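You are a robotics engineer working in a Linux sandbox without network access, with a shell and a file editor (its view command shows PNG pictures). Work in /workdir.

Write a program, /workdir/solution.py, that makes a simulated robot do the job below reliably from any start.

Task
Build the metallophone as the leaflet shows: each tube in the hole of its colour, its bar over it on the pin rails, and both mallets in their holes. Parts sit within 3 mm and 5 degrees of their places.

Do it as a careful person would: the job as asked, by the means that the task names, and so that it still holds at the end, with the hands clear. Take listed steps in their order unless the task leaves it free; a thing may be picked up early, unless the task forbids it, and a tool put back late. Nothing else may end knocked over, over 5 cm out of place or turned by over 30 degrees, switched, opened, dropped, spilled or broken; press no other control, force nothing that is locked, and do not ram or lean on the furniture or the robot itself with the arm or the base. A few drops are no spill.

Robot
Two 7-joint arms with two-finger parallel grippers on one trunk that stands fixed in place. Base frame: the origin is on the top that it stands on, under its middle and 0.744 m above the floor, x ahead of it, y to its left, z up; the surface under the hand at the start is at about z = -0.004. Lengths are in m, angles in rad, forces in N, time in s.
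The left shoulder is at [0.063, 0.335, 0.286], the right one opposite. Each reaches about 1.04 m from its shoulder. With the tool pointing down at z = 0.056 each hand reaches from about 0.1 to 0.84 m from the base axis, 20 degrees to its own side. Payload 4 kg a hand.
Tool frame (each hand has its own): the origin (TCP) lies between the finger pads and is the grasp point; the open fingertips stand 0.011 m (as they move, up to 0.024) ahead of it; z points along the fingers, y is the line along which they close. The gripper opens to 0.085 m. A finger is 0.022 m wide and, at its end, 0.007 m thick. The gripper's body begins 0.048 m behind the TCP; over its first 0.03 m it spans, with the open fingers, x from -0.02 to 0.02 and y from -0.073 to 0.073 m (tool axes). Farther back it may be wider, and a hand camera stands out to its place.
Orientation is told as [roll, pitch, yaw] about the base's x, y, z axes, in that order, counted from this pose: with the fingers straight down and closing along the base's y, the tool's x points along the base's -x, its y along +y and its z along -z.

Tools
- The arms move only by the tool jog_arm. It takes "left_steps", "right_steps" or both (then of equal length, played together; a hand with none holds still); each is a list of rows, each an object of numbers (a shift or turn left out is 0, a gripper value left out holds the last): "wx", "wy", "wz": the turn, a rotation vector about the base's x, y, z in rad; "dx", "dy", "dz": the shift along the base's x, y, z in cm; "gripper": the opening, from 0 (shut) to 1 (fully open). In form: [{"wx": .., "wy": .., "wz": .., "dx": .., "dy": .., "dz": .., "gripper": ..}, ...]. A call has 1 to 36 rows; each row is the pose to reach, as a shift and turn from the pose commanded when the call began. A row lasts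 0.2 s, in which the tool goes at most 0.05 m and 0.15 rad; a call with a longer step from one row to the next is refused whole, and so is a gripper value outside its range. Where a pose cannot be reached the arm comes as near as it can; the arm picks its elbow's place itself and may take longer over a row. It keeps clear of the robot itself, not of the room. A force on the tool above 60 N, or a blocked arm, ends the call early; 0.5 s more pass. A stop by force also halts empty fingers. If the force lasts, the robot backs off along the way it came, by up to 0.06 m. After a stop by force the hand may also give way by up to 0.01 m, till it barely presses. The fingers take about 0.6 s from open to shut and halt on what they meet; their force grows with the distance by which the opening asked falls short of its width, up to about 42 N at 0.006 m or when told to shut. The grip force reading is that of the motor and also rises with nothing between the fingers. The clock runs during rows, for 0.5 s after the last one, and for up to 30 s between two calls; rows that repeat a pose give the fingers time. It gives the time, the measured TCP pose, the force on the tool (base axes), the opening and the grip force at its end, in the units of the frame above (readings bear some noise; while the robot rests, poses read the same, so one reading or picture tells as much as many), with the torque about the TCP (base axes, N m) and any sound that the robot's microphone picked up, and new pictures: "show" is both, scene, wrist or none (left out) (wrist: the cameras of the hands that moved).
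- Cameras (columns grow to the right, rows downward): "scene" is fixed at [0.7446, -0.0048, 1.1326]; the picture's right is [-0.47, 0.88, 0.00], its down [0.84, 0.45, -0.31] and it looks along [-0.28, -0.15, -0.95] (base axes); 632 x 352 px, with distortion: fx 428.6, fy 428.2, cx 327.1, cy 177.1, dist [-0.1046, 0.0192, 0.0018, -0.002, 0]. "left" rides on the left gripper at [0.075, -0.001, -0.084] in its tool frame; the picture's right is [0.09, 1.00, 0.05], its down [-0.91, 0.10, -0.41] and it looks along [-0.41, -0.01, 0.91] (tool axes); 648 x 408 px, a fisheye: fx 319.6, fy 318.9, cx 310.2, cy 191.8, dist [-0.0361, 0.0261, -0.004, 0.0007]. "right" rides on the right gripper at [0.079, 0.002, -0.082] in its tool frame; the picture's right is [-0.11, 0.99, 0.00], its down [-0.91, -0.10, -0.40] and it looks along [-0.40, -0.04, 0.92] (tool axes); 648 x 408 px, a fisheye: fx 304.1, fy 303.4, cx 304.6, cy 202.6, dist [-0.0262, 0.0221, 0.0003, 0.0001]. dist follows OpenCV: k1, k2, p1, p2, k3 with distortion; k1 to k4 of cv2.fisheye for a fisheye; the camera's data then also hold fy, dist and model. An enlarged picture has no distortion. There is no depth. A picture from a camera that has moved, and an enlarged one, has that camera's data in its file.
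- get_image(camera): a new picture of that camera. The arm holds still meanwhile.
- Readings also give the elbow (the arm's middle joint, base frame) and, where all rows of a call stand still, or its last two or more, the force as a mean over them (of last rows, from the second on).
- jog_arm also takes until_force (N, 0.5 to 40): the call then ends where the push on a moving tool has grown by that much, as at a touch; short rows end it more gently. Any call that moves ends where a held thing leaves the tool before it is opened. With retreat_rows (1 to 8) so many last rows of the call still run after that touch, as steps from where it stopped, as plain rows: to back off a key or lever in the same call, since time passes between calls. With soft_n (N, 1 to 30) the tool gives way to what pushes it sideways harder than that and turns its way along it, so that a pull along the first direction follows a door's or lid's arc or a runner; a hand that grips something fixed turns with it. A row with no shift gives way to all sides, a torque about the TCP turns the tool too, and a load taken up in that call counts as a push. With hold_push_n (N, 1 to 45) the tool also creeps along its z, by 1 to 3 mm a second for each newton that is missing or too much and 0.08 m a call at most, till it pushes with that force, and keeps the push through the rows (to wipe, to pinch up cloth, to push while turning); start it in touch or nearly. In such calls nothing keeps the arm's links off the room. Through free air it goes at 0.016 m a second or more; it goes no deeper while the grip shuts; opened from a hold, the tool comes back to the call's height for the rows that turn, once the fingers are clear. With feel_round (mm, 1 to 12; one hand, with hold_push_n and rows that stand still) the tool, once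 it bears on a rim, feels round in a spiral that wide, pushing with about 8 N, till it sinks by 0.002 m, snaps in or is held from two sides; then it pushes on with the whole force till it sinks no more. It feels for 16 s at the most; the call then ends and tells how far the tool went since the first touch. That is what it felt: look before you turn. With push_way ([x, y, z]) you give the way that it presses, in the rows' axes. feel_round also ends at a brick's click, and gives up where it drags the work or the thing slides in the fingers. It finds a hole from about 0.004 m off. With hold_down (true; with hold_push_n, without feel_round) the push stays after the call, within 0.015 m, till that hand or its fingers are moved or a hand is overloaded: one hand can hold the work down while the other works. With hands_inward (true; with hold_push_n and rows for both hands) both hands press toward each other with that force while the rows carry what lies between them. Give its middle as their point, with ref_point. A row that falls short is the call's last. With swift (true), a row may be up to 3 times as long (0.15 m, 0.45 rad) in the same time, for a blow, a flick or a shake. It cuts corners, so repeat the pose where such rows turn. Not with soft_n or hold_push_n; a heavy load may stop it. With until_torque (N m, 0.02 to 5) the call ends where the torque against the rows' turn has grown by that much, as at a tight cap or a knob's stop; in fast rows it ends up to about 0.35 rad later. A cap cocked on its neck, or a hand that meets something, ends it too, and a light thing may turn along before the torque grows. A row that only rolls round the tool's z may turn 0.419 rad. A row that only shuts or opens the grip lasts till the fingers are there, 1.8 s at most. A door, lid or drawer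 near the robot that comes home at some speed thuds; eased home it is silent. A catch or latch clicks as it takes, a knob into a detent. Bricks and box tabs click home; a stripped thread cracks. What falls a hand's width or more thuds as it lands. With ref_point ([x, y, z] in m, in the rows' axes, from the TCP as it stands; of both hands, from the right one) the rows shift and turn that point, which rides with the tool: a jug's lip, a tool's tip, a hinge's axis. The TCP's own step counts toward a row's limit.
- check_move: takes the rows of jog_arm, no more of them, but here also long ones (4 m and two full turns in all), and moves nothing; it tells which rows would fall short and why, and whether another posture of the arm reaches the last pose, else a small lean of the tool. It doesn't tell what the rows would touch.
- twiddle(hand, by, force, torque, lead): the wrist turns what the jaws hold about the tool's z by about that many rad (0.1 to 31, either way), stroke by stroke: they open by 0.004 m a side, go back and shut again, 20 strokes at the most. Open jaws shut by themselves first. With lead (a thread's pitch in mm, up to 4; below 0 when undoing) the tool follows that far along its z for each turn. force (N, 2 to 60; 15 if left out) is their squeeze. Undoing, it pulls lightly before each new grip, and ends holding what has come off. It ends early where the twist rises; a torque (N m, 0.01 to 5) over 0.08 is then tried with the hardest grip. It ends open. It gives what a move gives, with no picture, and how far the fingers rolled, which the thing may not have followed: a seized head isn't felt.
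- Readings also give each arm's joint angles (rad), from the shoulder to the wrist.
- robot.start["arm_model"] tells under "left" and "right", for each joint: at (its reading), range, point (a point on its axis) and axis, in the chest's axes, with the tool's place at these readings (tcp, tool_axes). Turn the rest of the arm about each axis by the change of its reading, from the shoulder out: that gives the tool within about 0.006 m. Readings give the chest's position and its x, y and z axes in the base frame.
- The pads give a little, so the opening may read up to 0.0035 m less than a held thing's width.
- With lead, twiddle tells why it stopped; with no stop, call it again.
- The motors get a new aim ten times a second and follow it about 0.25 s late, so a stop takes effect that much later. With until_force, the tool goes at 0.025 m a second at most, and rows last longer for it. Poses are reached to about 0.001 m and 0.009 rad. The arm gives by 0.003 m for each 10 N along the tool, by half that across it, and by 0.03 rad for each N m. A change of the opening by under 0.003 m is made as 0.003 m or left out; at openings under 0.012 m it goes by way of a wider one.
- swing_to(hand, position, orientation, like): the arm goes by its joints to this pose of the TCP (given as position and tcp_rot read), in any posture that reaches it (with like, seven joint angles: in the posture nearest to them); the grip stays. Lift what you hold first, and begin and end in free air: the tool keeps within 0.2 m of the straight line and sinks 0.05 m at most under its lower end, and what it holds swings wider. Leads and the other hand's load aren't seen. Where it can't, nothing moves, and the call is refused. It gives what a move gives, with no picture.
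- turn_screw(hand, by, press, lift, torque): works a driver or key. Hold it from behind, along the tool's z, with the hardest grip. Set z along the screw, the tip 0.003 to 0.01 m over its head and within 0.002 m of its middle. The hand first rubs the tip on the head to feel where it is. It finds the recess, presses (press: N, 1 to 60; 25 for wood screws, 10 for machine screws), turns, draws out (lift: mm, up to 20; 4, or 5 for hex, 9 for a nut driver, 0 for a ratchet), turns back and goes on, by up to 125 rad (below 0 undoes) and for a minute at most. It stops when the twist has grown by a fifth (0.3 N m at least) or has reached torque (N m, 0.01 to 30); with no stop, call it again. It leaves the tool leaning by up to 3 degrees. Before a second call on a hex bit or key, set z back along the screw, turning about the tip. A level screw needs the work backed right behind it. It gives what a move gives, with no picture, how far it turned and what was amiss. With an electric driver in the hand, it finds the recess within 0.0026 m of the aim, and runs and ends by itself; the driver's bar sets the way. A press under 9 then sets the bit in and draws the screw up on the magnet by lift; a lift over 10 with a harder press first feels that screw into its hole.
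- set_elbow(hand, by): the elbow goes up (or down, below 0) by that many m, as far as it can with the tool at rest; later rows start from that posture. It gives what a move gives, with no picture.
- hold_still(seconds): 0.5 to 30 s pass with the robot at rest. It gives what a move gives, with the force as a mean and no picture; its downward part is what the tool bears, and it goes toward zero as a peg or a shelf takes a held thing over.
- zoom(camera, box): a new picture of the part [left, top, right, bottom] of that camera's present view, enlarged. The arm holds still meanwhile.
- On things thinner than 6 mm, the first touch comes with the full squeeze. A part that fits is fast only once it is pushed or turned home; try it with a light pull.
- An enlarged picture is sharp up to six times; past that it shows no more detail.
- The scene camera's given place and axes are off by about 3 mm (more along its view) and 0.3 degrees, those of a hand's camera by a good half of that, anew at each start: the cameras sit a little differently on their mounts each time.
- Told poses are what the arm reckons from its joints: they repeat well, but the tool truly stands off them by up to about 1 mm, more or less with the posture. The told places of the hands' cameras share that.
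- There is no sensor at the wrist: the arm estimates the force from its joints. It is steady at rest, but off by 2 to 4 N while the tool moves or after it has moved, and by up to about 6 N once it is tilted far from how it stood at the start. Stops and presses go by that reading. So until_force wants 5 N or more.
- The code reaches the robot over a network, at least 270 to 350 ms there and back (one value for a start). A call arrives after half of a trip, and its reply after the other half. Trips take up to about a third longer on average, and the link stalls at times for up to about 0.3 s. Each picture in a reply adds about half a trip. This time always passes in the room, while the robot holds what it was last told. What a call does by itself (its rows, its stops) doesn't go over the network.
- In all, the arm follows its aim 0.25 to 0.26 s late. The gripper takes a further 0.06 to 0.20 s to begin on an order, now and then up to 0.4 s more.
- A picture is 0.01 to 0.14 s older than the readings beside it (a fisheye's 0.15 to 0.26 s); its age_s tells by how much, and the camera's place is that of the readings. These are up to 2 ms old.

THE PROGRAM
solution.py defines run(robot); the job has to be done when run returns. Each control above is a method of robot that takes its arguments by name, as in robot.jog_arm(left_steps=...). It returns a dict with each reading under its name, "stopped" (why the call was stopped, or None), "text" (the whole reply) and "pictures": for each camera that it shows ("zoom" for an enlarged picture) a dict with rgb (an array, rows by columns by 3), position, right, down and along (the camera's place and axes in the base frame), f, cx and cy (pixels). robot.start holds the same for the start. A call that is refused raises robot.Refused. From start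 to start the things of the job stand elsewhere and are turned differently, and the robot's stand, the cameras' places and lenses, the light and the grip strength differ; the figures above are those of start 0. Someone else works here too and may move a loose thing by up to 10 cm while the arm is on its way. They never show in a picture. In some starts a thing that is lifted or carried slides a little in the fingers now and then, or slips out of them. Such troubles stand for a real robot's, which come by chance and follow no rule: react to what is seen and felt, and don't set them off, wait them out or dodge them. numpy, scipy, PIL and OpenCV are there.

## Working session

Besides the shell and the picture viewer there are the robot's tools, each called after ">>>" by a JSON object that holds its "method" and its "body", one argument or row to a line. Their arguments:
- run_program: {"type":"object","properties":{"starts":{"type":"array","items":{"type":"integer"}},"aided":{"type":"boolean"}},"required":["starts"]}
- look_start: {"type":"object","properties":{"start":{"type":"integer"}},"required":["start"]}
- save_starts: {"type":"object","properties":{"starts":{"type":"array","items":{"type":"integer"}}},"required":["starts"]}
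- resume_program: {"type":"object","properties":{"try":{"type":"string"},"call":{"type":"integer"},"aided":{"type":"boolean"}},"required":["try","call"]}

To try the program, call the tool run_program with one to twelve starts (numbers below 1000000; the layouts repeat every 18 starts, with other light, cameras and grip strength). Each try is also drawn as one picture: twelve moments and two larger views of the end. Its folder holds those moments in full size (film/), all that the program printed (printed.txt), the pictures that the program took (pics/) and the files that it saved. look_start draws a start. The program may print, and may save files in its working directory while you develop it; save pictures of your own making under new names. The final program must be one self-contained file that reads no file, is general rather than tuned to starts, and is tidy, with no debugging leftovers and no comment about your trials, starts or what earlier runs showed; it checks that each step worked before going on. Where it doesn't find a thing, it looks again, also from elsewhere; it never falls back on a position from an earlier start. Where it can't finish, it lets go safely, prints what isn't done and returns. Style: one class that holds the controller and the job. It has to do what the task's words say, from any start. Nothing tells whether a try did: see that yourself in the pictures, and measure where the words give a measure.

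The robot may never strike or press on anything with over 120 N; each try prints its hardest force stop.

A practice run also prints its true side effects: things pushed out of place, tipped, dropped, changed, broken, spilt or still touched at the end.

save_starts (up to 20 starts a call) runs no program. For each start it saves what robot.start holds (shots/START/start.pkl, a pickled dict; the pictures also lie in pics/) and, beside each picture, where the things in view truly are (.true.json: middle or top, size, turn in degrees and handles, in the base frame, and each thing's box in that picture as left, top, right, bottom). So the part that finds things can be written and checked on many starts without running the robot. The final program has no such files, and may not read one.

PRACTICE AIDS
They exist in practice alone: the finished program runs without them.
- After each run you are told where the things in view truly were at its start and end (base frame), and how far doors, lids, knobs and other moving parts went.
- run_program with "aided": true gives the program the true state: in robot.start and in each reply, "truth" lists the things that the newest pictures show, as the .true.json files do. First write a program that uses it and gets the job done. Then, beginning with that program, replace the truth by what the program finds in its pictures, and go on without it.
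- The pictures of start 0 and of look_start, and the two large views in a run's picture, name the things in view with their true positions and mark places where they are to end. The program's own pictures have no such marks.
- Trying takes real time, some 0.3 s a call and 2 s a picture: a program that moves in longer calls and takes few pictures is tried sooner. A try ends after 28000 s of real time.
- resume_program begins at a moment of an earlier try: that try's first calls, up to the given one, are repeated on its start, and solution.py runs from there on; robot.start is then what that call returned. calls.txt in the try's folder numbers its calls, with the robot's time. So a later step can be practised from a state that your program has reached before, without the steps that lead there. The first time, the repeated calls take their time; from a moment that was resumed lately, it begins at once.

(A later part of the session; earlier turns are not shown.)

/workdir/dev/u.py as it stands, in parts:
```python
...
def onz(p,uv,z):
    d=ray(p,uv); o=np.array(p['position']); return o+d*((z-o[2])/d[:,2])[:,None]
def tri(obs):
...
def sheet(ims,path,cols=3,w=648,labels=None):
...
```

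View /workdir/v/a.png

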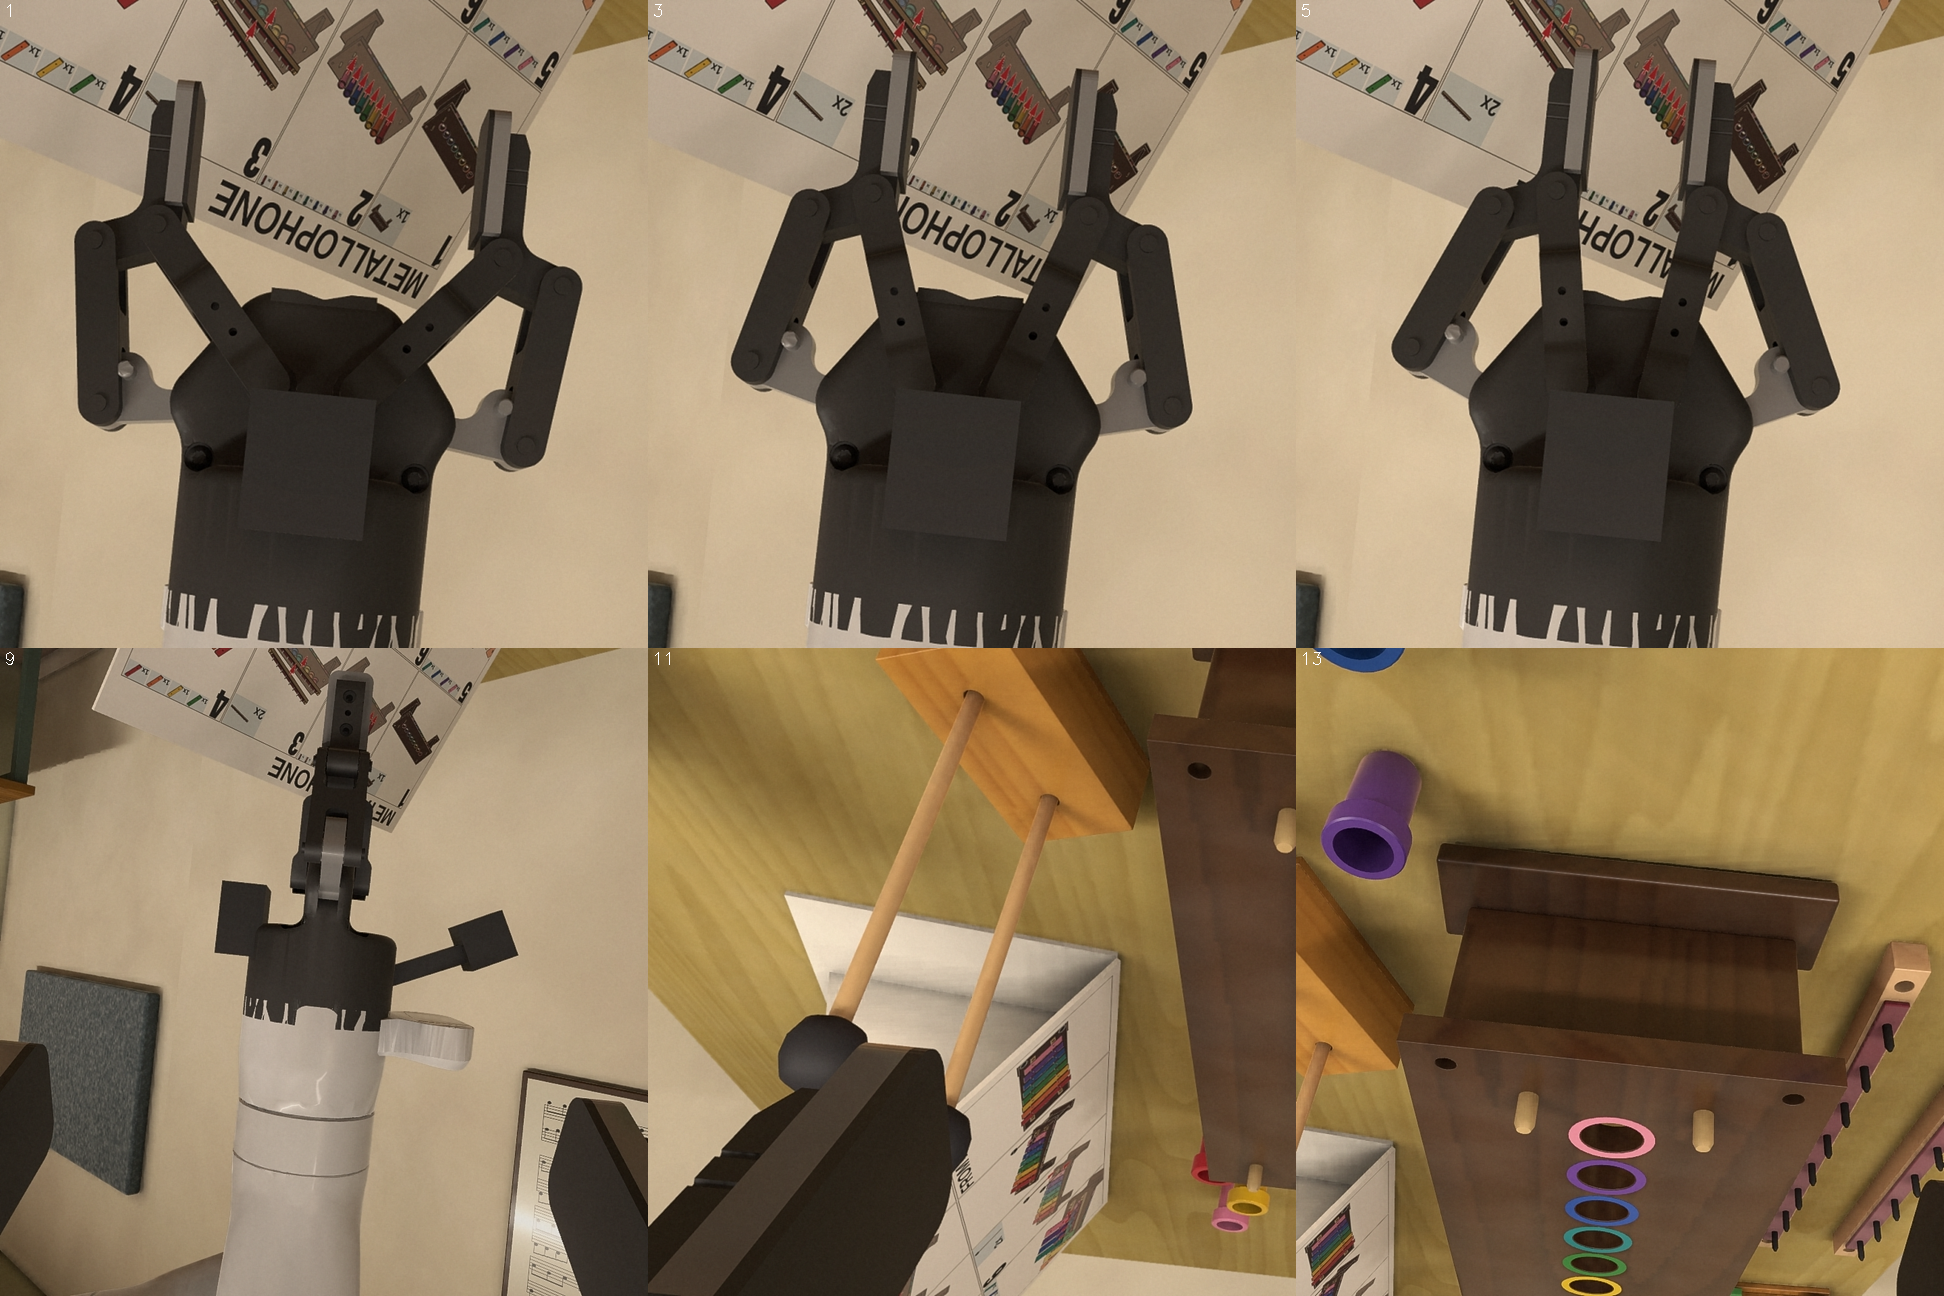

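View /workdir/v/b.png

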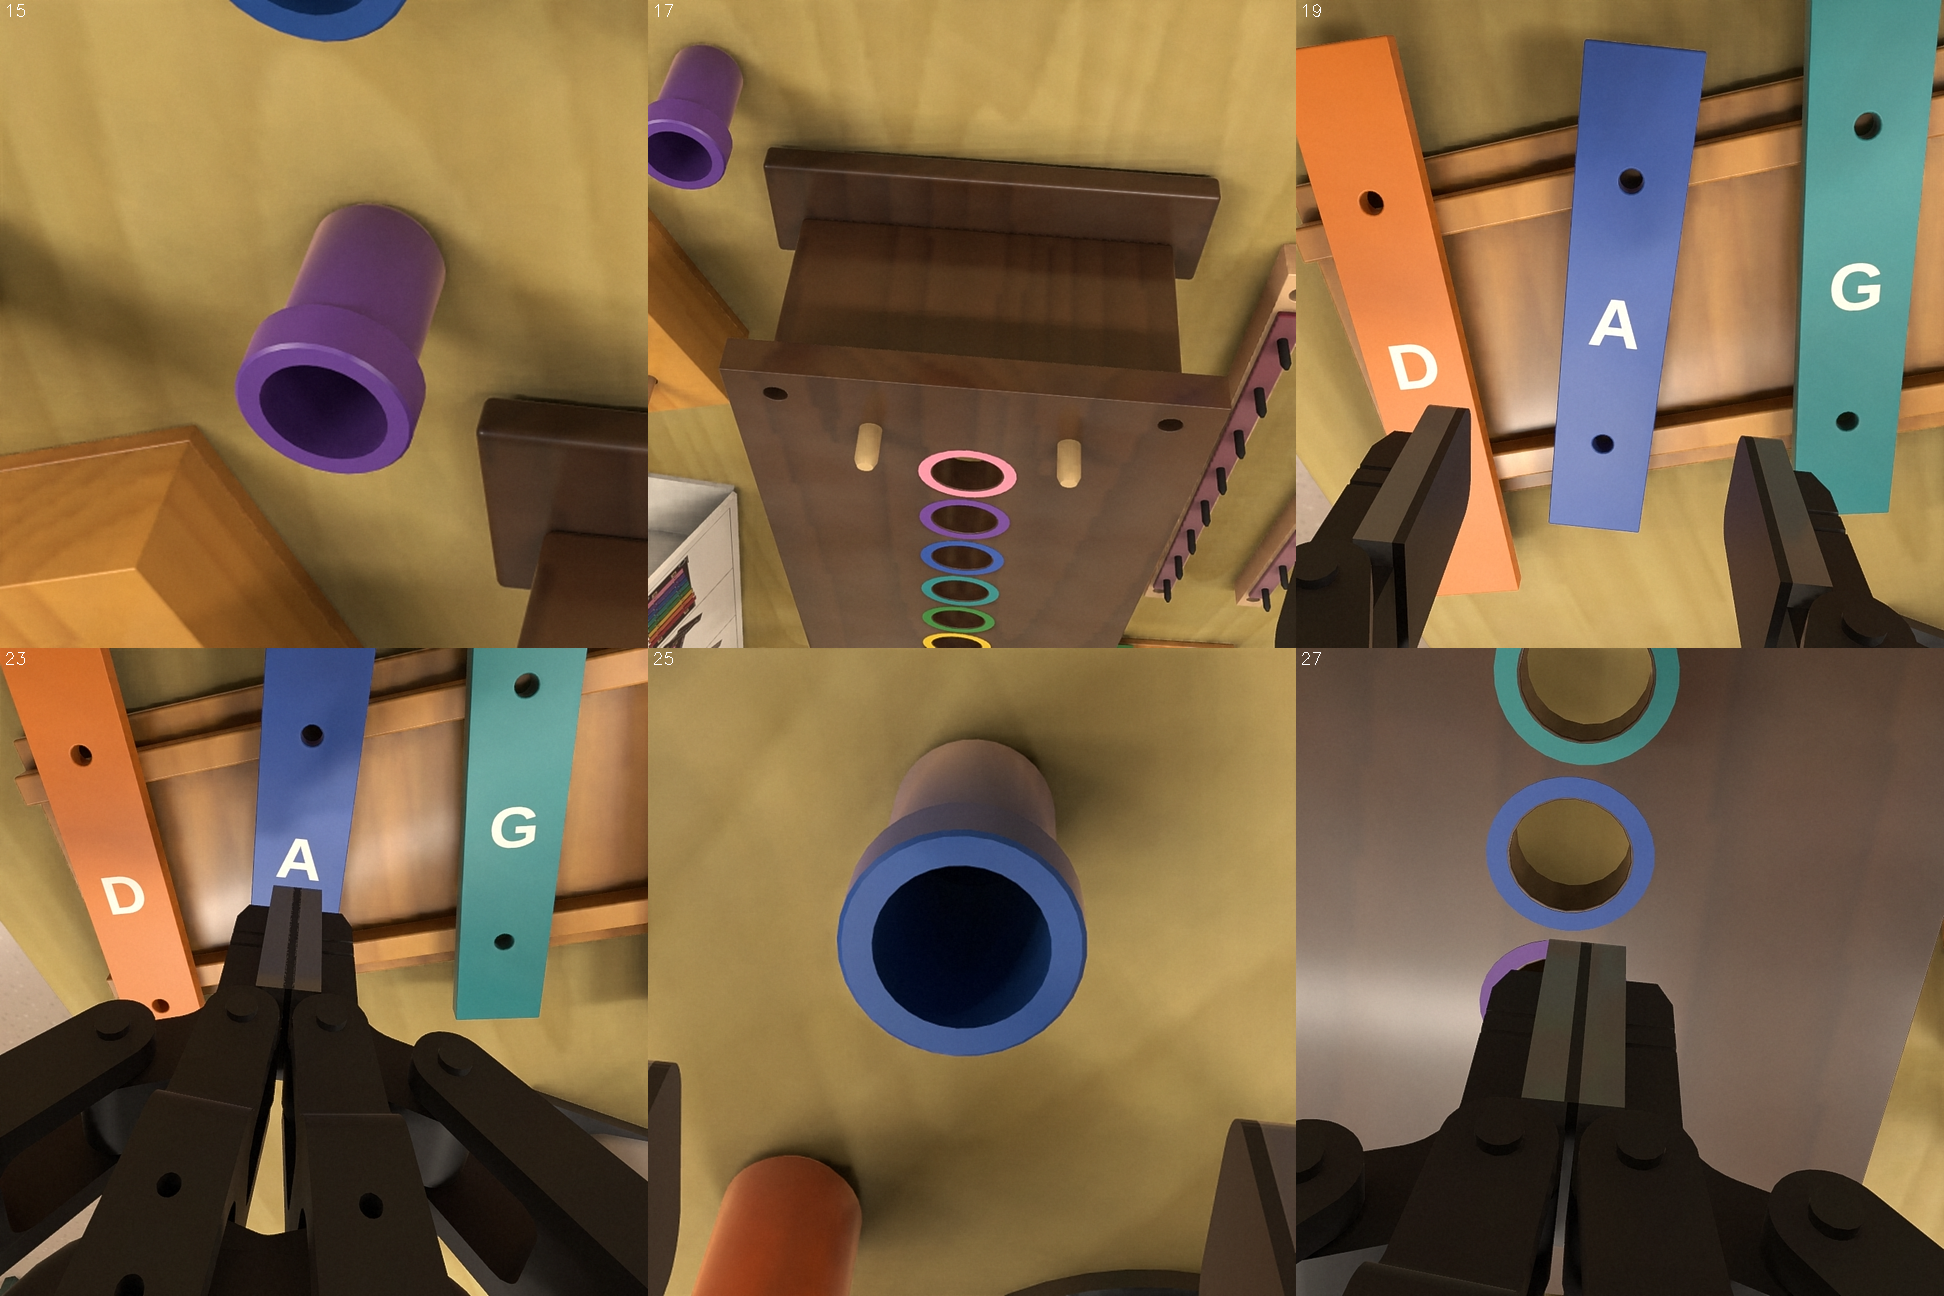

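```bash
mkdir -p /workdir/src && cd /workdir/src && cat > b_geometry.py <<'E'
# ---------------------------------------------------------------- poses and solids

def place(position=(0, 0, 0), turn=(0, 0, 0)):
    """A 4 x 4 pose from a position and a rotation vector."""
    pose = np.eye(4)
    pose[:3, :3] = cv2.Rodrigues(np.array(turn, float))[0]
    pose[:3, 3] = position
    return pose


def carry(pose, points):
    return points @ pose[:3, :3].T + pose[:3, 3]


def nudge(pose, shift=(0, 0, 0), turn=(0, 0, 0)):
    """The pose shifted, and turned about its own origin, in the outer axes."""
    out = place(turn=turn) @ pose
    out[:3, 3] = pose[:3, 3] + shift
    return out


def gap(start, end):
    """The shift and the turn that nudge one pose into another."""
    return end[:3, 3] - start[:3, 3], Rotation.from_matrix(end[:3, :3] @ start[:3, :3].T).as_rotvec()


def unit(vectors):
    return vectors / (norm(vectors, axis=-1, keepdims=True) + 1e-12)


def lattice(*axes):
    return np.stack(np.meshgrid(*axes, indexing="ij"), -1).reshape(-1, len(axes)).astype(float)


def spread(reach, step):
    count = int(round(reach / step))
    return np.arange(-count, count + 1) * step


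def circle(radius, centre=(0, 0, 0), corners=32):
    angles = np.arange(corners) * 2 * np.pi / corners
    return np.c_[np.cos(angles), np.sin(angles), 0 * angles] * radius + centre


def rectangle(half_x, half_y, centre=(0, 0, 0)):
    return np.array([[1, 1, 0], [-1, 1, 0], [-1, -1, 0], [1, -1, 0]]) * [half_x, half_y, 0] + centre


def along_loop(loop, spacing):
    """Evenly spaced points on a closed polygon, and its direction at each."""
    sides = np.roll(loop, -1, 0) - loop
    ends = np.r_[0, np.cumsum(norm(sides, axis=1))]
    count = max(int(ends[-1] / spacing), 16)
    stations = (np.arange(count) + 0.37) * ends[-1] / count
    side = np.searchsorted(ends, stations, "right") - 1
    ways = unit(sides[side])
    return loop[side] + ways * (stations - ends[side])[:, None], ways


def solid(points):
    """The convex hull of some points."""
    planes = np.unique(ConvexHull(points).equations.round(7), axis=0)
    return Record(points=points, planes=planes, low=points.min(0), high=points.max(0))


def block(half_x, half_y, bottom, top, at=(0, 0)):
    return solid(np.vstack([rectangle(half_x, half_y, (*at, z)) for z in (bottom, top)]))


def lathe(profile, at=(0, 0), corners=32):
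    """An upright convex solid of revolution, from (radius, height) pairs."""
    return solid(np.vstack([circle(radius, (*at, z), corners) for radius, z in profile]))


def clearance(centres, radii, bodies, enough=0.03):
    """How far each sphere is from the bodies, which are (solids, pose) pairs."""
    radii = np.broadcast_to(radii, centres.shape[:-1])
    room = np.full(radii.shape, enough)
    for solids, pose in bodies:
        corners = carry(pose, np.vstack([one.points for one in solids]))
        outside = np.maximum(corners.min(0) - centres, centres - corners.max(0))
        near = outside.max(-1) < radii + enough
        local = carry(inv(pose), centres[near])
        for one in solids if len(local) else ():
            distance = (local @ one.planes[:, :3].T + one.planes[:, 3]).max(1)
            to_box = norm(local - local.clip(one.low, one.high), axis=1)
            distance = np.where(to_box > 0, np.maximum(distance, to_box), distance)
            room[near] = np.minimum(room[near], distance - radii[near])
    return room


def hidden(points, eye, bodies, skin=0.0):
    """Which points lie behind the bodies, grown by a skin, when seen from the eye."""
    behind = np.zeros(len(points), bool)
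    for solids, pose in bodies:
        start = carry(inv(pose), eye)
        rays = carry(inv(pose), points) - start
        ways = unit(rays)
        for one in solids:
            middle = (one.low + one.high) / 2 - start
            bound = norm(one.high - one.low) / 2 + abs(skin)
            near = np.flatnonzero((middle @ middle - (ways @ middle) ** 2 < bound ** 2) & ~behind)
            rate = rays[near] @ one.planes[:, :3].T + 1e-12
            meet = -(one.planes[:, :3] @ start + one.planes[:, 3] - skin) / rate
            enter = np.where(rate < 0, meet, 0).max(1, initial=0)
            behind[near] = enter < np.where(rate > 0, meet, 1).min(1, initial=1)
    return behind


def silhouette(one, eye):
    """The corners of a solid that make its outline for the eye."""
    normal = one.planes[np.argmax(one.planes @ np.r_[eye, 1]), :3]
    first = unit(np.cross(normal, np.eye(3)[np.argmin(abs(normal))]))
    rays = one.points - eye
    flat = rays @ np.c_[first, np.cross(normal, first)] / (rays @ normal)[:, None]
    flat = (flat - flat.mean(0)).astype(np.float32)
    return one.points[cv2.convexHull(flat, returnPoints=False)[:, 0]]


E
cat > d_vision.py <<'E'
# ---------------------------------------------------------------- pictures

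def make_view(picture, camera):
    """A picture with its lens and its pose; mask is false where it shows nothing of the room."""
    pose = place(picture["position"])
    axes = np.c_[picture["right"], picture["down"], picture["along"]]
    pose[:3, :3] = Rotation.from_matrix(axes).as_matrix()
    rgb = np.asarray(picture["rgb"], np.float32)
    void = cv2.morphologyEx((rgb.max(2) < 1).astype(np.uint8), cv2.MORPH_OPEN, np.ones((5, 5)))
    labels = cv2.connectedComponents(np.pad(void, 1, constant_values=1))[1]
    mask = cv2.erode((labels != labels[0, 0]).astype(np.uint8), np.ones((11, 11)))[1:-1, 1:-1].copy()
    return Record(camera=camera, rgb=rgb * 110 / max(np.percentile(rgb.mean(2), 75), 25), mask=mask,
                  told=pose, pose=pose, fisheye=picture.get("model") == "fisheye",
                  focal=np.array([picture["f"], picture.get("fy", picture["f"])]),
                  middle=np.array([picture["cx"], picture["cy"]]),
                  dist=np.r_[picture.get("dist", []), np.zeros(5)], fields={})


def project(view, points):
    """Pixel places of points; those far outside the lens's field get a place off the picture."""
    x, y, z = np.moveaxis((points - view.pose[:3, 3]) @ view.pose[:3, :3], -1, 0)
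    k, off_axis = view.dist, np.hypot(x, y) + 1e-9
    if view.fisheye:
        angle = np.arctan2(off_axis, z)
        square, valid = angle * angle, angle < 1.25
        gain = angle * (1 + square * (k[0] + square * (k[1] + square * (k[2] + square * k[3])))) / off_axis
        u, v = x * gain, y * gain
    else:
        valid = z > 0.7 * off_axis
        x, y = x / np.where(valid, z, 1), y / np.where(valid, z, 1)
        square = x * x + y * y
        gain = 1 + square * (k[0] + square * (k[1] + square * k[4]))
        u = x * gain + 2 * k[2] * x * y + k[3] * (square + 2 * x * x)
        v = y * gain + 2 * k[3] * x * y + k[2] * (square + 2 * y * y)
    return np.where(valid[..., None], np.stack([u, v], -1) * view.focal + view.middle, -999.0)


def sample(image, pixels, how=cv2.INTER_LINEAR):
    """The image at the given places; zero outside of it."""
    flat = pixels.reshape(-1, 2).astype(np.float32)
    rows = np.pad(flat, ((0, 1024 - len(flat) % 1024), (0, 0))).reshape(-1, 1024, 2)
    values = cv2.remap(image, rows, None, how).reshape(-1, *image.shape[2:])
    return values[:len(flat)].reshape(pixels.shape[:-1] + image.shape[2:])


def in_sight(view, points):
    return sample(view.mask, project(view, points), cv2.INTER_NEAREST) > 0


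def edge_field(rgb, blur):
    """Edge directions as vectors of the doubled angle; their length nears 1 at a clear edge."""
    smooth = cv2.GaussianBlur(rgb, (0, 0), blur) * (2.5 * np.hypot(blur, 0.8))
    across, down = (cv2.Scharr(smooth, -1, *order, scale=1 / 32) for order in ((1, 0), (0, 1)))
    xx, yy, xy = (np.einsum("ijk,ijk->ij", a, b) for a, b in ((across, across), (down, down), (across, down)))
    return np.dstack([xx - yy, 2 * xy]) / (xx + yy + EDGE_CONTRAST ** 2)[..., None]


def field_of(view, blur):
    blur = 2 ** (round(2 * np.log2(max(blur, 0.7))) / 2)
    if blur not in view.fields:
        view.fields = {blur: edge_field(view.rgb, blur).astype(np.float32)}
    return view.fields[blur]


def doubled(ways):
    """What edge_field holds on edges that run along these unit vectors."""
    return np.stack([ways[..., 1] ** 2 - ways[..., 0] ** 2, -2 * ways[..., 0] * ways[..., 1]], -1)


def outline(view, shape, pose, others, spacing):
    """Points of a shape's edges that the view should show, and their directions, in its own frame."""
    eye = view.pose[:3, 3]
    loops = [silhouette(one, carry(inv(pose), eye)) for one in shape.drawn] + shape.marks
    points, ways = map(np.vstack, zip(*(along_loop(loop, spacing) for loop in loops)))
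    keep = np.flatnonzero(in_sight(view, carry(pose, points)))
    keep = keep[~hidden(carry(pose, points[keep]), eye, [(shape.solids, pose)], -0.00005)]
    keep = keep[~hidden(carry(pose, points[keep]), eye, others, 0.0007)]
    return points[keep], ways[keep]


def agreement(views, shape, poses, others=(), slack=0.0, spacing=0.002):
    """For each of some like poses, how well the shape's edges show (0 to 1), give or take the slack."""
    poses = np.array(poses)
    middle = poses[len(poses) // 2]
    total, count = np.zeros(len(poses)), 0
    for view in views:
        points, ways = outline(view, shape, middle, others, spacing)
        if len(points) < 8:
            continue
        field = field_of(view, slack * view.focal[0] / norm(middle[:3, 3] - view.pose[:3, 3]))
        for first in range(0, len(poses), 500):
            some = poses[first:first + 500]
            here, ahead = (project(view, at @ some[:, :3, :3].transpose(0, 2, 1) + some[:, None, :3, 3])
                           for at in (points, points + 1e-4 * ways))
            total[first:first + 500] += (sample(field, here) * doubled(unit(ahead - here))).sum((1, 2))
        count += len(points)
    return total / max(count, 16)


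def nearest_edges(view, points, ways, reach):
    """Search across each expected edge. Gives the pixel found, the normal, metres a pixel and a weight."""
    pixels = project(view, points)
    runs = unit(project(view, points + 1e-4 * ways) - pixels)
    normals = runs[:, ::-1] * [1, -1]
    size = norm(points - view.pose[:3, 3], axis=1) / view.focal[0]
    span = np.maximum(reach / size, 1.5)
    steps = spread(span.max() + 3, 0.5)
    lines = pixels[:, None] + steps[:, None] * normals[:, None]
    profile = sum(sample(view.rgb, lines + side * runs[:, None]) for side in (-1.2, 0, 1.2)) / 3
    slope = 7 * norm(gaussian_filter1d(profile, 1.8, axis=1, order=1, mode="nearest"), axis=2)
    slope *= sample(view.mask, lines, cv2.INTER_NEAREST)
    before, here, after = slope[:, :-2], slope[:, 1:-1], slope[:, 2:]
    offset = abs(steps[1:-1]) / span[:, None]
    merit = here / np.hypot(here, 4 * EDGE_CONTRAST) * (1 - 0.5 * offset ** 2)
    merit *= (here >= before) & (here > after) & (before * after > 0) & (offset <= 1)
    best = np.arange(len(points)), merit.argmax(1)
    fine = 0.25 * (after - before)[best] / ((2 * here - before - after)[best] + 1e-6)
    found = pixels + (steps[1:-1][best[1]] + fine.clip(-0.5, 0.5))[:, None] * normals
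    weight = here[best] ** 2 / (here[best] ** 2 + EDGE_CONTRAST ** 2) * (merit[best] > 0)
    return found, normals, size, weight


def fit(views, shape, pose, freedom, others=(), reach=0.002, spacing=0.001):
    """Pull a shape onto the edges in the pictures.

    Each row of freedom is a shift and a turn by which the pose may well be wrong.
    """
    def posed(amounts):
        change = amounts @ freedom
        return nudge(pose, change[:3], change[3:])

    def misses(amounts):
        trial = posed(amounts)
        return np.concatenate([((project(view, carry(trial, points)) - found) * normals).sum(1)
                               for view, points, found, normals, _, _ in matches])

    amounts = np.zeros(len(freedom))
    for share in (1, 0.7, 0.45, 0.3, 0.2):
        matches, now = [], posed(amounts)
        for view in views:
            points, ways = outline(view, shape, now, others, spacing)
            if len(points) >= 8:
                edges = nearest_edges(view, carry(now, points), ways @ now[:3, :3].T, reach * share)
                matches.append((view, points, *edges))
        if not matches:
            break
        sizes, weights = (np.concatenate([match[at] for match in matches]) for at in (4, 5))
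        usual = np.maximum(0.35 * reach * share / sizes, 0.5)
        for _ in range(4):
            miss = misses(amounts)
            slopes = np.stack([misses(amounts + 0.01 * step) - miss for step in np.eye(len(amounts))], 1) / 0.01
            pull = slopes.T * weights / (usual ** 2 + miss ** 2) * min(1, 25 / len(miss))
            amounts -= np.linalg.solve(pull @ slopes + np.eye(len(amounts)), pull @ miss + amounts)
    return posed(amounts)


E
cat > /workdir/dev/lib0.py <<'E'
from types import SimpleNamespace as Record
import cv2, numpy as np
from numpy.linalg import inv, norm
from scipy.ndimage import gaussian_filter1d
from scipy.optimize import least_squares
from scipy.spatial import ConvexHull
from scipy.spatial.transform import Rotation
EDGE_CONTRAST=14
exec(open('/workdir/src/b_geometry.py').read()); exec(open('/workdir/src/d_vision.py').read())
np.set_printoptions(precision=4,suppress=True,linewidth=200)
E
cd /workdir/dev && cat > t1.py <<'E'
from u import *
from lib0 import *
L=pickle.load(open('../runs/003_start0/log.pkl','rb'));L2=pickle.load(open('../runs/004_start0/log.pkl','rb'))
rings=Record(solids=[],drawn=[],marks=[circle(r,((k-3.5)*.037,0,0)) for k in range(8) for r in (0.0174,0.0130)])
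F0=place([0.4147,-0.1412,0.095],[0,0,np.radians(134.8)])
V=[make_view(e['pic'],e['cam']) for e in L+L2]
ids=[0,1,4,8,12,16,28+12,28+13,28+16,28+17,28+26]
obs=[]
for i in ids:
    v=V[i];g=lattice(spread(.01,.001),spread(.01,.001),spread(.009,.003));ps=[nudge(F0,s) for s in g]
    sc=agreement([v],rings,ps,slack=0.0005,spacing=0.005);p=ps[sc.argmax()]
    p=fit([v],rings,p,np.diag([.005]*3+[.004,.004,.02]))
    print(i,sc.max().round(2),agreement([v],rings,[p]),p[:3,3],gap(F0,p)[1])
    obs.append((v,inv(v.pose)@p))
pts=lattice(np.arange(-3.5,4)*.037,[-.017,.017],[0])
def res(x):
    out=[]
    for v,c in obs:
        q=carry(c,pts);m=carry(inv(v.told@place(x[5:8],x[8:]))@nudge(F0,x[:3],[0,0,x[3]]),pts*(1+x[4]))
        ok=in_sight(v,carry(v.told,q))
        out.append(((unit(q)-unit(m))*norm(q,axis=1)[:,None])[ok].ravel()/0.0004/np.sqrt(ok.sum()/4))
    return out
x=least_squares(lambda x:np.concatenate(res(x)+[x[5:8]/.002,x[8:]/.003]),np.zeros(11),x_scale=.001).x
print(x*1000,[r.std().round(2) for r in res(x)])
for v in V:
    if v.camera=='left': v.pose=v.told@place(x[5:8],x[8:])
pickle.dump((x,nudge(F0,x[:3],[0,0,x[3]])),open('x0.pkl','wb'))
E
time python3 t1.py
```

```text
0 0.95 [0.9544] [ 0.4177 -0.1435  0.0984] [-0.0009 -0.0003 -0.0002]
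1 0.95 [0.9615] [ 0.4173 -0.1428  0.0982] [-0.0005 -0.0001  0.0007]
4 0.93 [0.9531] [ 0.4174 -0.1426  0.0978] [-0.0013 -0.0004  0.0005]
8 0.91 [0.9448] [ 0.4229 -0.1402  0.0975] [-0.0002 -0.0001  0.0001]
12 0.88 [0.8934] [ 0.4225 -0.1403  0.0974] [0.0002 0.0003 0.    ]
16 0.51 [0.5197] [ 0.4208 -0.1425  0.0976] [0.0003 0.0006 0.0045]
40 0.76 [0.754] [ 0.4156 -0.1392  0.0943] [ 0.0002  0.0001 -0.0013]
41 0.95 [0.9578] [ 0.4171 -0.139   0.0949] [-0.002  -0.0023  0.0012]
44 0.75 [0.7544] [ 0.4161 -0.1392  0.0947] [-0.0002 -0.0003 -0.0009]
45 0.95 [0.9622] [ 0.417  -0.1388  0.0953] [-0.0021 -0.0024  0.0012]
54 0.57 [0.5841] [ 0.4225 -0.14    0.0974] [-0.0002 -0.0002  0.0016]
[ 4.1385  2.2615  2.2967 -0.8362  0.4632  1.26    3.122   1.8741 -1.3053  1.0269  1.4836] [np.float64(0.29), np.float64(0.19), np.float64(0.14), np.float64(0.16), np.float64(0.08), np.float64(0.31), np.float64(0.5), np.float64(0.35), np.float64(0.21), np.float64(0.45), np.float64(0.15)]
real	0m3.474s
user	0m3.109s
sys	0m0.509s
```

```bash
cd /workdir/dev && cat > t2.py <<'E'
from u import *
from lib0 import *
L=pickle.load(open('../runs/003_start0/log.pkl','rb'))+pickle.load(open('../runs/004_start0/log.pkl','rb'))
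V=[make_view(e['pic'],e['cam']) for e in L]
last={}
for i,v in enumerate(V):
    if 'model' in L[i]['pic']: last[v.camera]=v; continue
    r=last[v.camera];H,W=v.mask.shape
    g=lattice(np.arange(H),np.arange(W))[:,::-1]
    d=np.c_[(g-v.middle)/v.focal,np.ones(len(g))]
    w=sample(r.rgb,project(r,carry(r.pose,d)),cv2.INTER_CUBIC).reshape(H,W,3)
    k=v.focal[0]/r.focal[0]
    o=[]
    for c in range(3):
      try:
        M=np.eye(2,3,dtype=np.float32)
        cc,M=cv2.findTransformECC(cv2.GaussianBlur(v.rgb[...,c],(0,0),k*.7),w[...,c].copy(),M,cv2.MOTION_AFFINE)
        o.append(np.r_[M@[W/2,H/2,1]-[W/2,H/2],(M[0,0]+M[1,1]-2)*500])
      except Exception: pass
    print(i,v.camera,'k %.2f'%k,'expected if both -0.5: %.2f'%(-(k-1)/2),np.round(o,2).tolist())
E
python3 t2.py
```

```text
1 left k 0.92 expected if both -0.5: 0.04 [[-0.93, 0.21, -4.84], [-0.86, 0.13, -4.58], [-0.82, -0.11, -2.92]]
2 left k 0.47 expected if both -0.5: 0.26 [[1.12, -0.95, -16.99], [1.14, 2.9, -9.76], [1.68, -2.76, -10.86]]
3 left k 1.11 expected if both -0.5: -0.06 [[-0.95, 0.42, -4.85], [-0.91, 0.31, -4.26], [-0.96, 0.12, -2.77]]
5 left k 6.19 expected if both -0.5: -2.60 [[-6.77, -4.6, 1.86], [-6.66, -4.55, 1.71], [-6.79, -4.6, 1.07]]
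6 left k 4.82 expected if both -0.5: -1.91 [[-6.19, -3.77, 2.31], [-6.07, -3.88, 2.05], [-6.06, -3.8, 4.11]]
7 left k 6.03 expected if both -0.5: -2.52 [[-6.64, -3.87, -2.61], [-6.66, -3.93, -2.23], [-5.97, -3.68, 1.59]]
9 left k 6.34 expected if both -0.5: -2.67 [[-9.52, -6.56, 0.75], [-9.24, -6.46, 1.28], [-9.49, -6.58, 0.11]]
10 left k 5.59 expected if both -0.5: -2.29 [[-6.65, -3.96, 13.41], [-6.39, -3.94, 11.9], [-6.22, -3.45, 8.61]]
11 left k 5.66 expected if both -0.5: -2.33 [[-7.09, -4.38, 0.06], [-7.21, -4.33, 0.47], [-7.32, -4.62, -2.37]]
13 left k 6.33 expected if both -0.5: -2.66 [[-4.13, -4.42, 1.87], [-4.11, -3.31, -1.51], [-2.4, -4.63, 5.49]]
14 left k 5.35 expected if both -0.5: -2.18 [[-2.7, -2.87, -0.32], [-2.56, -2.75, -0.79], [-2.38, -2.1, -7.76]]
15 left k 5.49 expected if both -0.5: -2.24 [[-3.09, -1.93, 2.3], [-2.79, -2.06, 5.19], [-2.19, -1.54, 4.88]]
17 left k 6.27 expected if both -0.5: -2.63 [[-6.25, -3.08, 1.53], [-4.69, -1.64, -2.29], [-4.06, -3.54, 4.49]]
18 left k 5.20 expected if both -0.5: -2.10 [[-4.11, -1.8, -0.53], [-4.12, -1.83, 0.31], [-3.15, -1.64, 1.69]]
19 left k 5.80 expected if both -0.5: -2.40 [[-5.75, -0.8, 1.39], [-5.24, -1.12, 2.92], [-4.23, -0.81, 4.04]]
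21 left k 2.97 expected if both -0.5: -0.98 [[-2.37, -0.81, -0.21], [-2.11, -0.89, -1.0], [-2.38, -0.58, 0.04]]
23 left k 2.97 expected if both -0.5: -0.98 [[-1.6, -1.81, 1.16], [-1.49, -1.87, 1.43], [-1.39, -1.73, 1.33]]
27 scene k 2.78 expected if both -0.5: -0.89 [[-0.7, -0.85, 0.53], [-0.66, -0.87, 1.03], [-0.59, -0.96, 0.93]]
29 left k 3.72 expected if both -0.5: -1.36 [[-2.4, -2.03, -0.26], [-2.38, -2.05, -0.27], [-2.37, -2.08, -0.27]]
31 left k 3.72 expected if both -0.5: -1.36 [[-2.19, -2.06, -0.51], [-2.18, -2.08, -0.49], [-2.18, -2.14, -0.5]]
33 left k 3.72 expected if both -0.5: -1.36 [[-2.24, -2.19, -0.36], [-2.22, -2.19, -0.32], [-2.23, -2.24, -0.32]]
35 left k 3.72 expected if both -0.5: -1.36 [[-2.31, -1.96, -0.34], [-2.3, -1.99, -0.31], [-2.29, -2.04, -0.35]]
37 left k 2.17 expected if both -0.5: -0.58 [[-1.31, -1.34, 1.29], [-1.3, -1.35, 1.15], [-1.27, -1.37, 0.85]]
39 left k 3.39 expected if both -0.5: -1.19 [[-5.52, -2.2, -1.8], [-5.68, -2.13, -1.58], [-6.11, -2.23, -0.96]]
41 left k 2.66 expected if both -0.5: -0.83 [[-2.25, -1.57, -0.7], [-2.27, -1.46, -0.78], [-2.2, -1.63, -0.44]]
42 left k 2.31 expected if both -0.5: -0.66 [[-1.71, -1.39, 0.17], [-1.72, -1.35, -0.09], [-1.79, -1.27, -0.49]]
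43 left k 5.55 expected if both -0.5: -2.28 [[-6.35, -3.89, 5.55], [-6.37, -3.93, 5.1], [-5.15, -3.58, 5.86]]
45 left k 2.98 expected if both -0.5: -0.99 [[-1.8, -0.55, -1.32], [-1.82, -0.54, -1.05], [-1.67, -0.82, -0.33]]
47 left k 2.17 expected if both -0.5: -0.58 [[-3.71, -0.97, 0.19], [-3.77, -0.86, 0.81], [-4.13, -0.88, 0.9]]
49 left k 1.63 expected if both -0.5: -0.32 [[-0.93, -0.47, -1.07], [-0.95, -0.44, -0.88], [-1.01, -0.4, -0.74]]
51 left k 1.63 expected if both -0.5: -0.32 [[-0.33, -0.72, -1.02], [-0.35, -0.7, -0.84], [-0.34, -0.63, -0.24]]
53 left k 4.44 expected if both -0.5: -1.72 [[-2.81, -1.25, 1.02], [-2.73, -0.71, 0.4], [-2.84, -1.05, -1.38]]
55 left k 2.58 expected if both -0.5: -0.79 [[-1.56, -1.37, 0.21], [-1.53, -1.53, 0.67], [-1.5, -1.62, 0.7]]
```

```bash
cd /workdir/dev && sed -i 's/middle=np.array(\[picture\["cx"\], picture\["cy"\]\]),/middle=np.array([picture["cx"], picture["cy"]]) - 0.5,/' ../src/d_vision.py && sed -i 's/^ids=.*/ids=[1,3,8,9,12,13,28+13,28+17,28+27]/' t1.py && cat > t3.py <<'E'
exec(open('t1.py').read())
F=nudge(F0,x[:3],[0,0,x[3]])
def P(i):
    v=V[i];q=dict((L+L2)[i]['pic']);q['position']=v.pose[:3,3];q['right'],q['down'],q['along']=v.pose[:3,:3].T;q['cx'],q['cy']=v.middle;return q
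f=lambda X:carry(inv(F),X)*1000
z=F[2,3];print('top',z)
print('dowel top',f(tri([(P(6),(1451-1296,534)),(P(10),(801-648,901-648))])),f(tri([(P(7),(204,922-648)),(P(11),(1677-1296,925-648))])))
print('red dowel top',f(tri([(P(14),(137*2,190*2)),(P(18),((788-648)*2,203*2))])),f(tri([(P(15),((435-324)*2,191*2)),(P(19),((1100-972)*2,207*2))])))
for i,u in [(14,(274,380)),(18,(280,406)),(15,(222,382)),(19,(256,414))]: print(f(onz(P(i),[u],z+.016)))
print('mallet hole',f(onz(P(6),[(1702-1296,155),(1650-1296,158),(1755-1296,152)],z)),f(onz(P(7),[(345,1135-648),(299,1136-648),(391,1134-648),(444,1283-648)],z)))
print('ring',f(onz(P(5),[(720-648,325),(776-648,333),(781-648,333),(1113-648,342),(1170-648,343)],z)))
print('dowel',f(onz(P(6),[(1419-1296,534),(1484-1296,534)],z+.016)),f(onz(P(7),[(153,835-648),(243,835-648)],z)))
print('corners',f(onz(P(0),[(136,56),(508,91),(474,229),(143,197)],z)))
print('plate bottom',f(tri([(P(41),(1403-1296,1015-648)),(P(45),(724-648,339))])),'foot top',f(tri([(P(41),(1439-1296,859-648)),(P(45),(766-648,163))])),f(tri([(P(41),(1838-1296,899-648)),(P(45),(1219-648,197))])),'foot back',f(tri([(P(41),(1447-1296,931-648)),(P(45),(780-648,248))])),'wall',f(tri([(P(41),(1469-1296,909-648)),(P(45),(805-648,220))])))
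A=tri([(P(21),(411,700-408)),(P(23),(969-648,756-408))]);print('railhole',A)
c1=tri([(P(21),(486,664-408)),(P(23),(902-648,787-408))]);c2=tri([(P(21),(473,747-408)),(P(23),(904-648,711-408))]);print(c1,c2,np.linalg.norm(c1-c2),np.linalg.norm((c1+c2)/2-A))
f1=tri([(P(21),(353,666-408)),(P(23),(1024-648,796-408))]);f2=tri([(P(21),(349,730-408)),(P(23),(1029-648,738-408))]);print('felt',f1,f2,np.linalg.norm(f1-f2),np.linalg.norm(((f1+f2)/2-A)[:2]))
pn=tri([(P(21),(244,724-408)),(P(23),(1123-648,817-408))]);print('pin',pn,np.linalg.norm((pn-A)[:2]))
h=onz(P(21),[(385,699-408),(437,702-408)],A[2]);print('hole d',np.linalg.norm(h[0]-h[1]))
h=onz(P(21),[(240,690-408),(267,694-408)],A[2]+.002);print('pin d',np.linalg.norm(h[0]-h[1]))
h=onz(P(47),np.array([(1585,40),(1706,52),(1639,531),(1550,522),(1631,181),(1602,443),(1618,180),(1644,183)])-[1296,0],0.014);print('bar',h,[norm(h[i]-h[j]).round(4) for i,j in [(0,1),(1,2),(2,3),(3,0),(4,5),(6,7)]],h[:4].mean(0))
h=onz(P(53),np.array([(838,942),(1087,944),(872,946),(1051,947)])-648,0.045);print('tube',h,norm(h[0]-h[1]),norm(h[2]-h[3]))
# gripper rectified
ims=[]
for i,ax in [(29,1),(31,1),(33,1),(35,1),(37,0)]:
    st=(L+L2)[i]['state'];T=place(st['right_position']);T[:3,:3]=Rotation.from_euler('xyz',st['right_tcp_rot']).as_matrix()@np.diag([-1,1,-1])
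    zs=np.arange(-0.22,0.04,0.0004);ys=np.arange(-0.08,0.08,0.0004) if ax else np.arange(-0.07,0.11,0.0004)
    g=lattice(zs,ys);X=np.zeros((len(g),3));X[:,2]=g[:,0];X[:,ax]=g[:,1]
    im=(sample(V[i].rgb,project(V[i],carry(T,X))).reshape(len(zs),len(ys),3)*2).clip(0,255).astype(np.uint8)
    for k,zz in enumerate(zs):
        if round(zz*1e4)%200==0: im[k,::3]=(255,0,0) if round(zz*1e4)%1000==0 else (0,160,255)
    for k,zz in enumerate(ys):
        if round(zz*1e4)%200==0: im[::3,k]=(255,0,0) if round(zz*1e4)%1000==0 else (0,160,255)
    ims.append(im);print(st['right_gripper_width'])
cv2.imwrite('../v/a.png',np.hstack(ims)[:,:,::-1])
E
python3 t3.py
```

```text
1 0.96 [0.9615] [ 0.4172 -0.1421  0.0984] [-0.0005 -0.0001  0.0007]
3 0.96 [0.9653] [ 0.4172 -0.1422  0.0984] [-0.0006  0.      0.0009]
8 0.92 [0.9448] [ 0.4226 -0.1402  0.0975] [-0.0001 -0.      0.0005]
9 0.88 [0.9113] [ 0.422  -0.1396  0.0967] [-0.0001 -0.      0.0049]
12 0.89 [0.8942] [ 0.4221 -0.1404  0.0977] [0.0005 0.0007 0.001 ]
13 0.89 [0.9413] [ 0.4219 -0.1404  0.0977] [0.001  0.0013 0.0012]
41 0.95 [0.9578] [ 0.4174 -0.1389  0.0951] [-0.0022 -0.0026  0.0017]
45 0.95 [0.9622] [ 0.4173 -0.1387  0.0954] [-0.0023 -0.0027  0.0017]
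55 0.46 [0.4695] [ 0.4217 -0.1397  0.0968] [0.0004 0.0004 0.0024]
[ 4.1215  2.3483  2.2851  0.1292  0.6766  1.0689  3.0148  1.748   0.081  -0.4069  0.7411] [np.float64(0.12), np.float64(0.11), np.float64(0.28), np.float64(0.4), np.float64(0.08), np.float64(0.16), np.float64(0.14), np.float64(0.15), np.float64(0.29)]
top 0.09728513115506938
dowel top [156.0344  32.7696  13.8396] [156.0319 -32.5061  13.8362]
red dowel top [-156.0736   49.613    14.1467] [-155.8537  -49.8312   13.3524]
[[-156.6751   48.9665   16.    ]]
[[-156.4467   49.3941   16.    ]]
[[-156.6779  -48.7484   16.    ]]
[[-156.4218  -48.1187   16.    ]]
mallet hole [[173.2471  62.4009   0.    ]
 [169.1324  61.8389   0.    ]
 [177.4236  62.9672   0.    ]] [[173.301  -61.9071  -0.    ]
 [169.1765 -62.5497  -0.    ]
 [177.4113 -61.2667  -0.    ]
 [185.2189 -77.7231  -0.    ]]
ring [[112.4269   0.2468  -0.    ]
 [116.7411   0.0603  -0.    ]
 [117.1246   0.1003  -0.    ]
 [142.4323   2.0304  -0.    ]
 [146.7378   2.4017  -0.    ]]
dowel [[153.2966  32.6998  16.    ]
 [158.4201  33.1862  16.    ]] [[152.2687 -32.9361  -0.    ]
 [159.8563 -32.0464  -0.    ]]
corners [[-185.431    77.6211   -0.    ]
 [ 183.6459   78.95     -0.    ]
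 [ 186.2589  -76.4449   -0.    ]
 [-187.5666  -77.4285   -0.    ]]
plate bottom [201.7691  73.5422  -0.1868] foot top [193.0186  78.727  -81.6812] [178.4925 -84.0989 -95.7757] foot back [132.2655  84.0447 -95.2513] wall [ 135.5275   75.7035 -107.8911]
railhole [0.4557 0.0928 0.013 ]
[0.4419 0.0956 0.0126] [0.4528 0.1066 0.0131] 0.015472497161469692 0.011777785759030114
felt [0.4588 0.0813 0.015 ] [0.4669 0.0897 0.0153] 0.011718904906574915 0.010258592089416058
pin [0.4742 0.0741 0.029 ] 0.026301690592432547
hole d 0.008890148622267202
pin d 0.004606598884461687
bar [[0.2786 0.1496 0.014 ]
 [0.252  0.1415 0.014 ]
 [0.2118 0.273  0.014 ]
 [0.2383 0.2811 0.014 ]
 [0.2563 0.175  0.014 ]
 [0.2343 0.2481 0.014 ]
 [0.2594 0.176  0.014 ]
 [0.2532 0.1742 0.014 ]] [np.float64(0.0278), np.float64(0.1375), np.float64(0.0276), np.float64(0.1375), np.float64(0.0763), np.float64(0.0065)] [0.2452 0.2113 0.014 ]
tube [[0.1432 0.0344 0.045 ]
 [0.1409 0.0045 0.045 ]
 [0.1424 0.0303 0.045 ]
 [0.1408 0.0088 0.045 ]] 0.029942546161998297 0.02155057215092105
0.085
0.0472
0.0281
0.0152
0.0281
```

View /workdir/v/a.png

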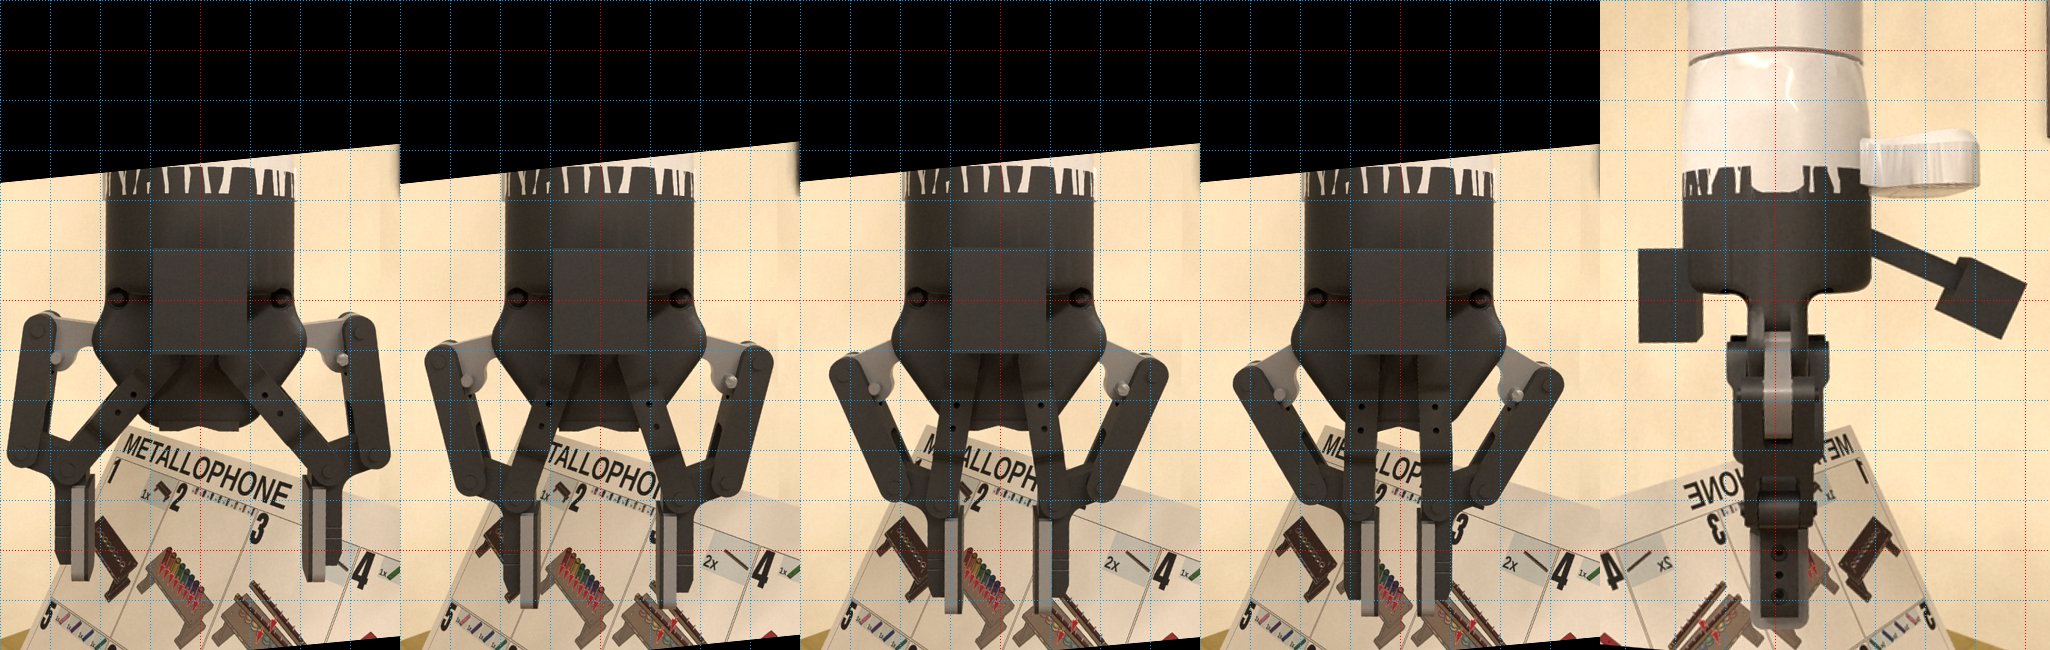

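```bash
cd /workdir/dev && cat > t4.py <<'E'
from u import *
from lib0 import *
L=pickle.load(open('../runs/003_start0/log.pkl','rb'))+pickle.load(open('../runs/004_start0/log.pkl','rb'))
x,F=pickle.load(open('x0.pkl','rb'))
V=[make_view(e['pic'],e['cam']) for e in L]
for v in V:
    if v.camera=='left': v.pose=v.told@place(x[5:8],x[8:])
def P(i):
    v=V[i];q=dict(L[i]['pic']);q['position']=v.pose[:3,3];q['right'],q['down'],q['along']=v.pose[:3,:3].T;q['cx'],q['cy']=v.middle;return q
if __name__=='__main__':
    pts=carry(F,circle(0.015,(3.5*.037,0,0)))
    for i in [0,1,4,5,8,9,40,41,45]:
        print(i,np.median(sample(L[i]['pic']['rgb'],project(V[i],pts)),0))
    ids=[38,40,25,42]
    sheet([L[i]['pic']['rgb'] for i in ids],'../v/a.png',cols=2,labels=ids)
E
python3 t4.py
```

```text
0 [238. 145. 155.]
1 [231.  148.5 157. ]
4 [205. 114. 124.]
5 [210.  128.  136.5]
8 [207. 120. 130.]
9 [232. 147. 156.]
40 [206.5 132.  137. ]
41 [233. 143. 154.]
45 [254. 157. 169.]
```

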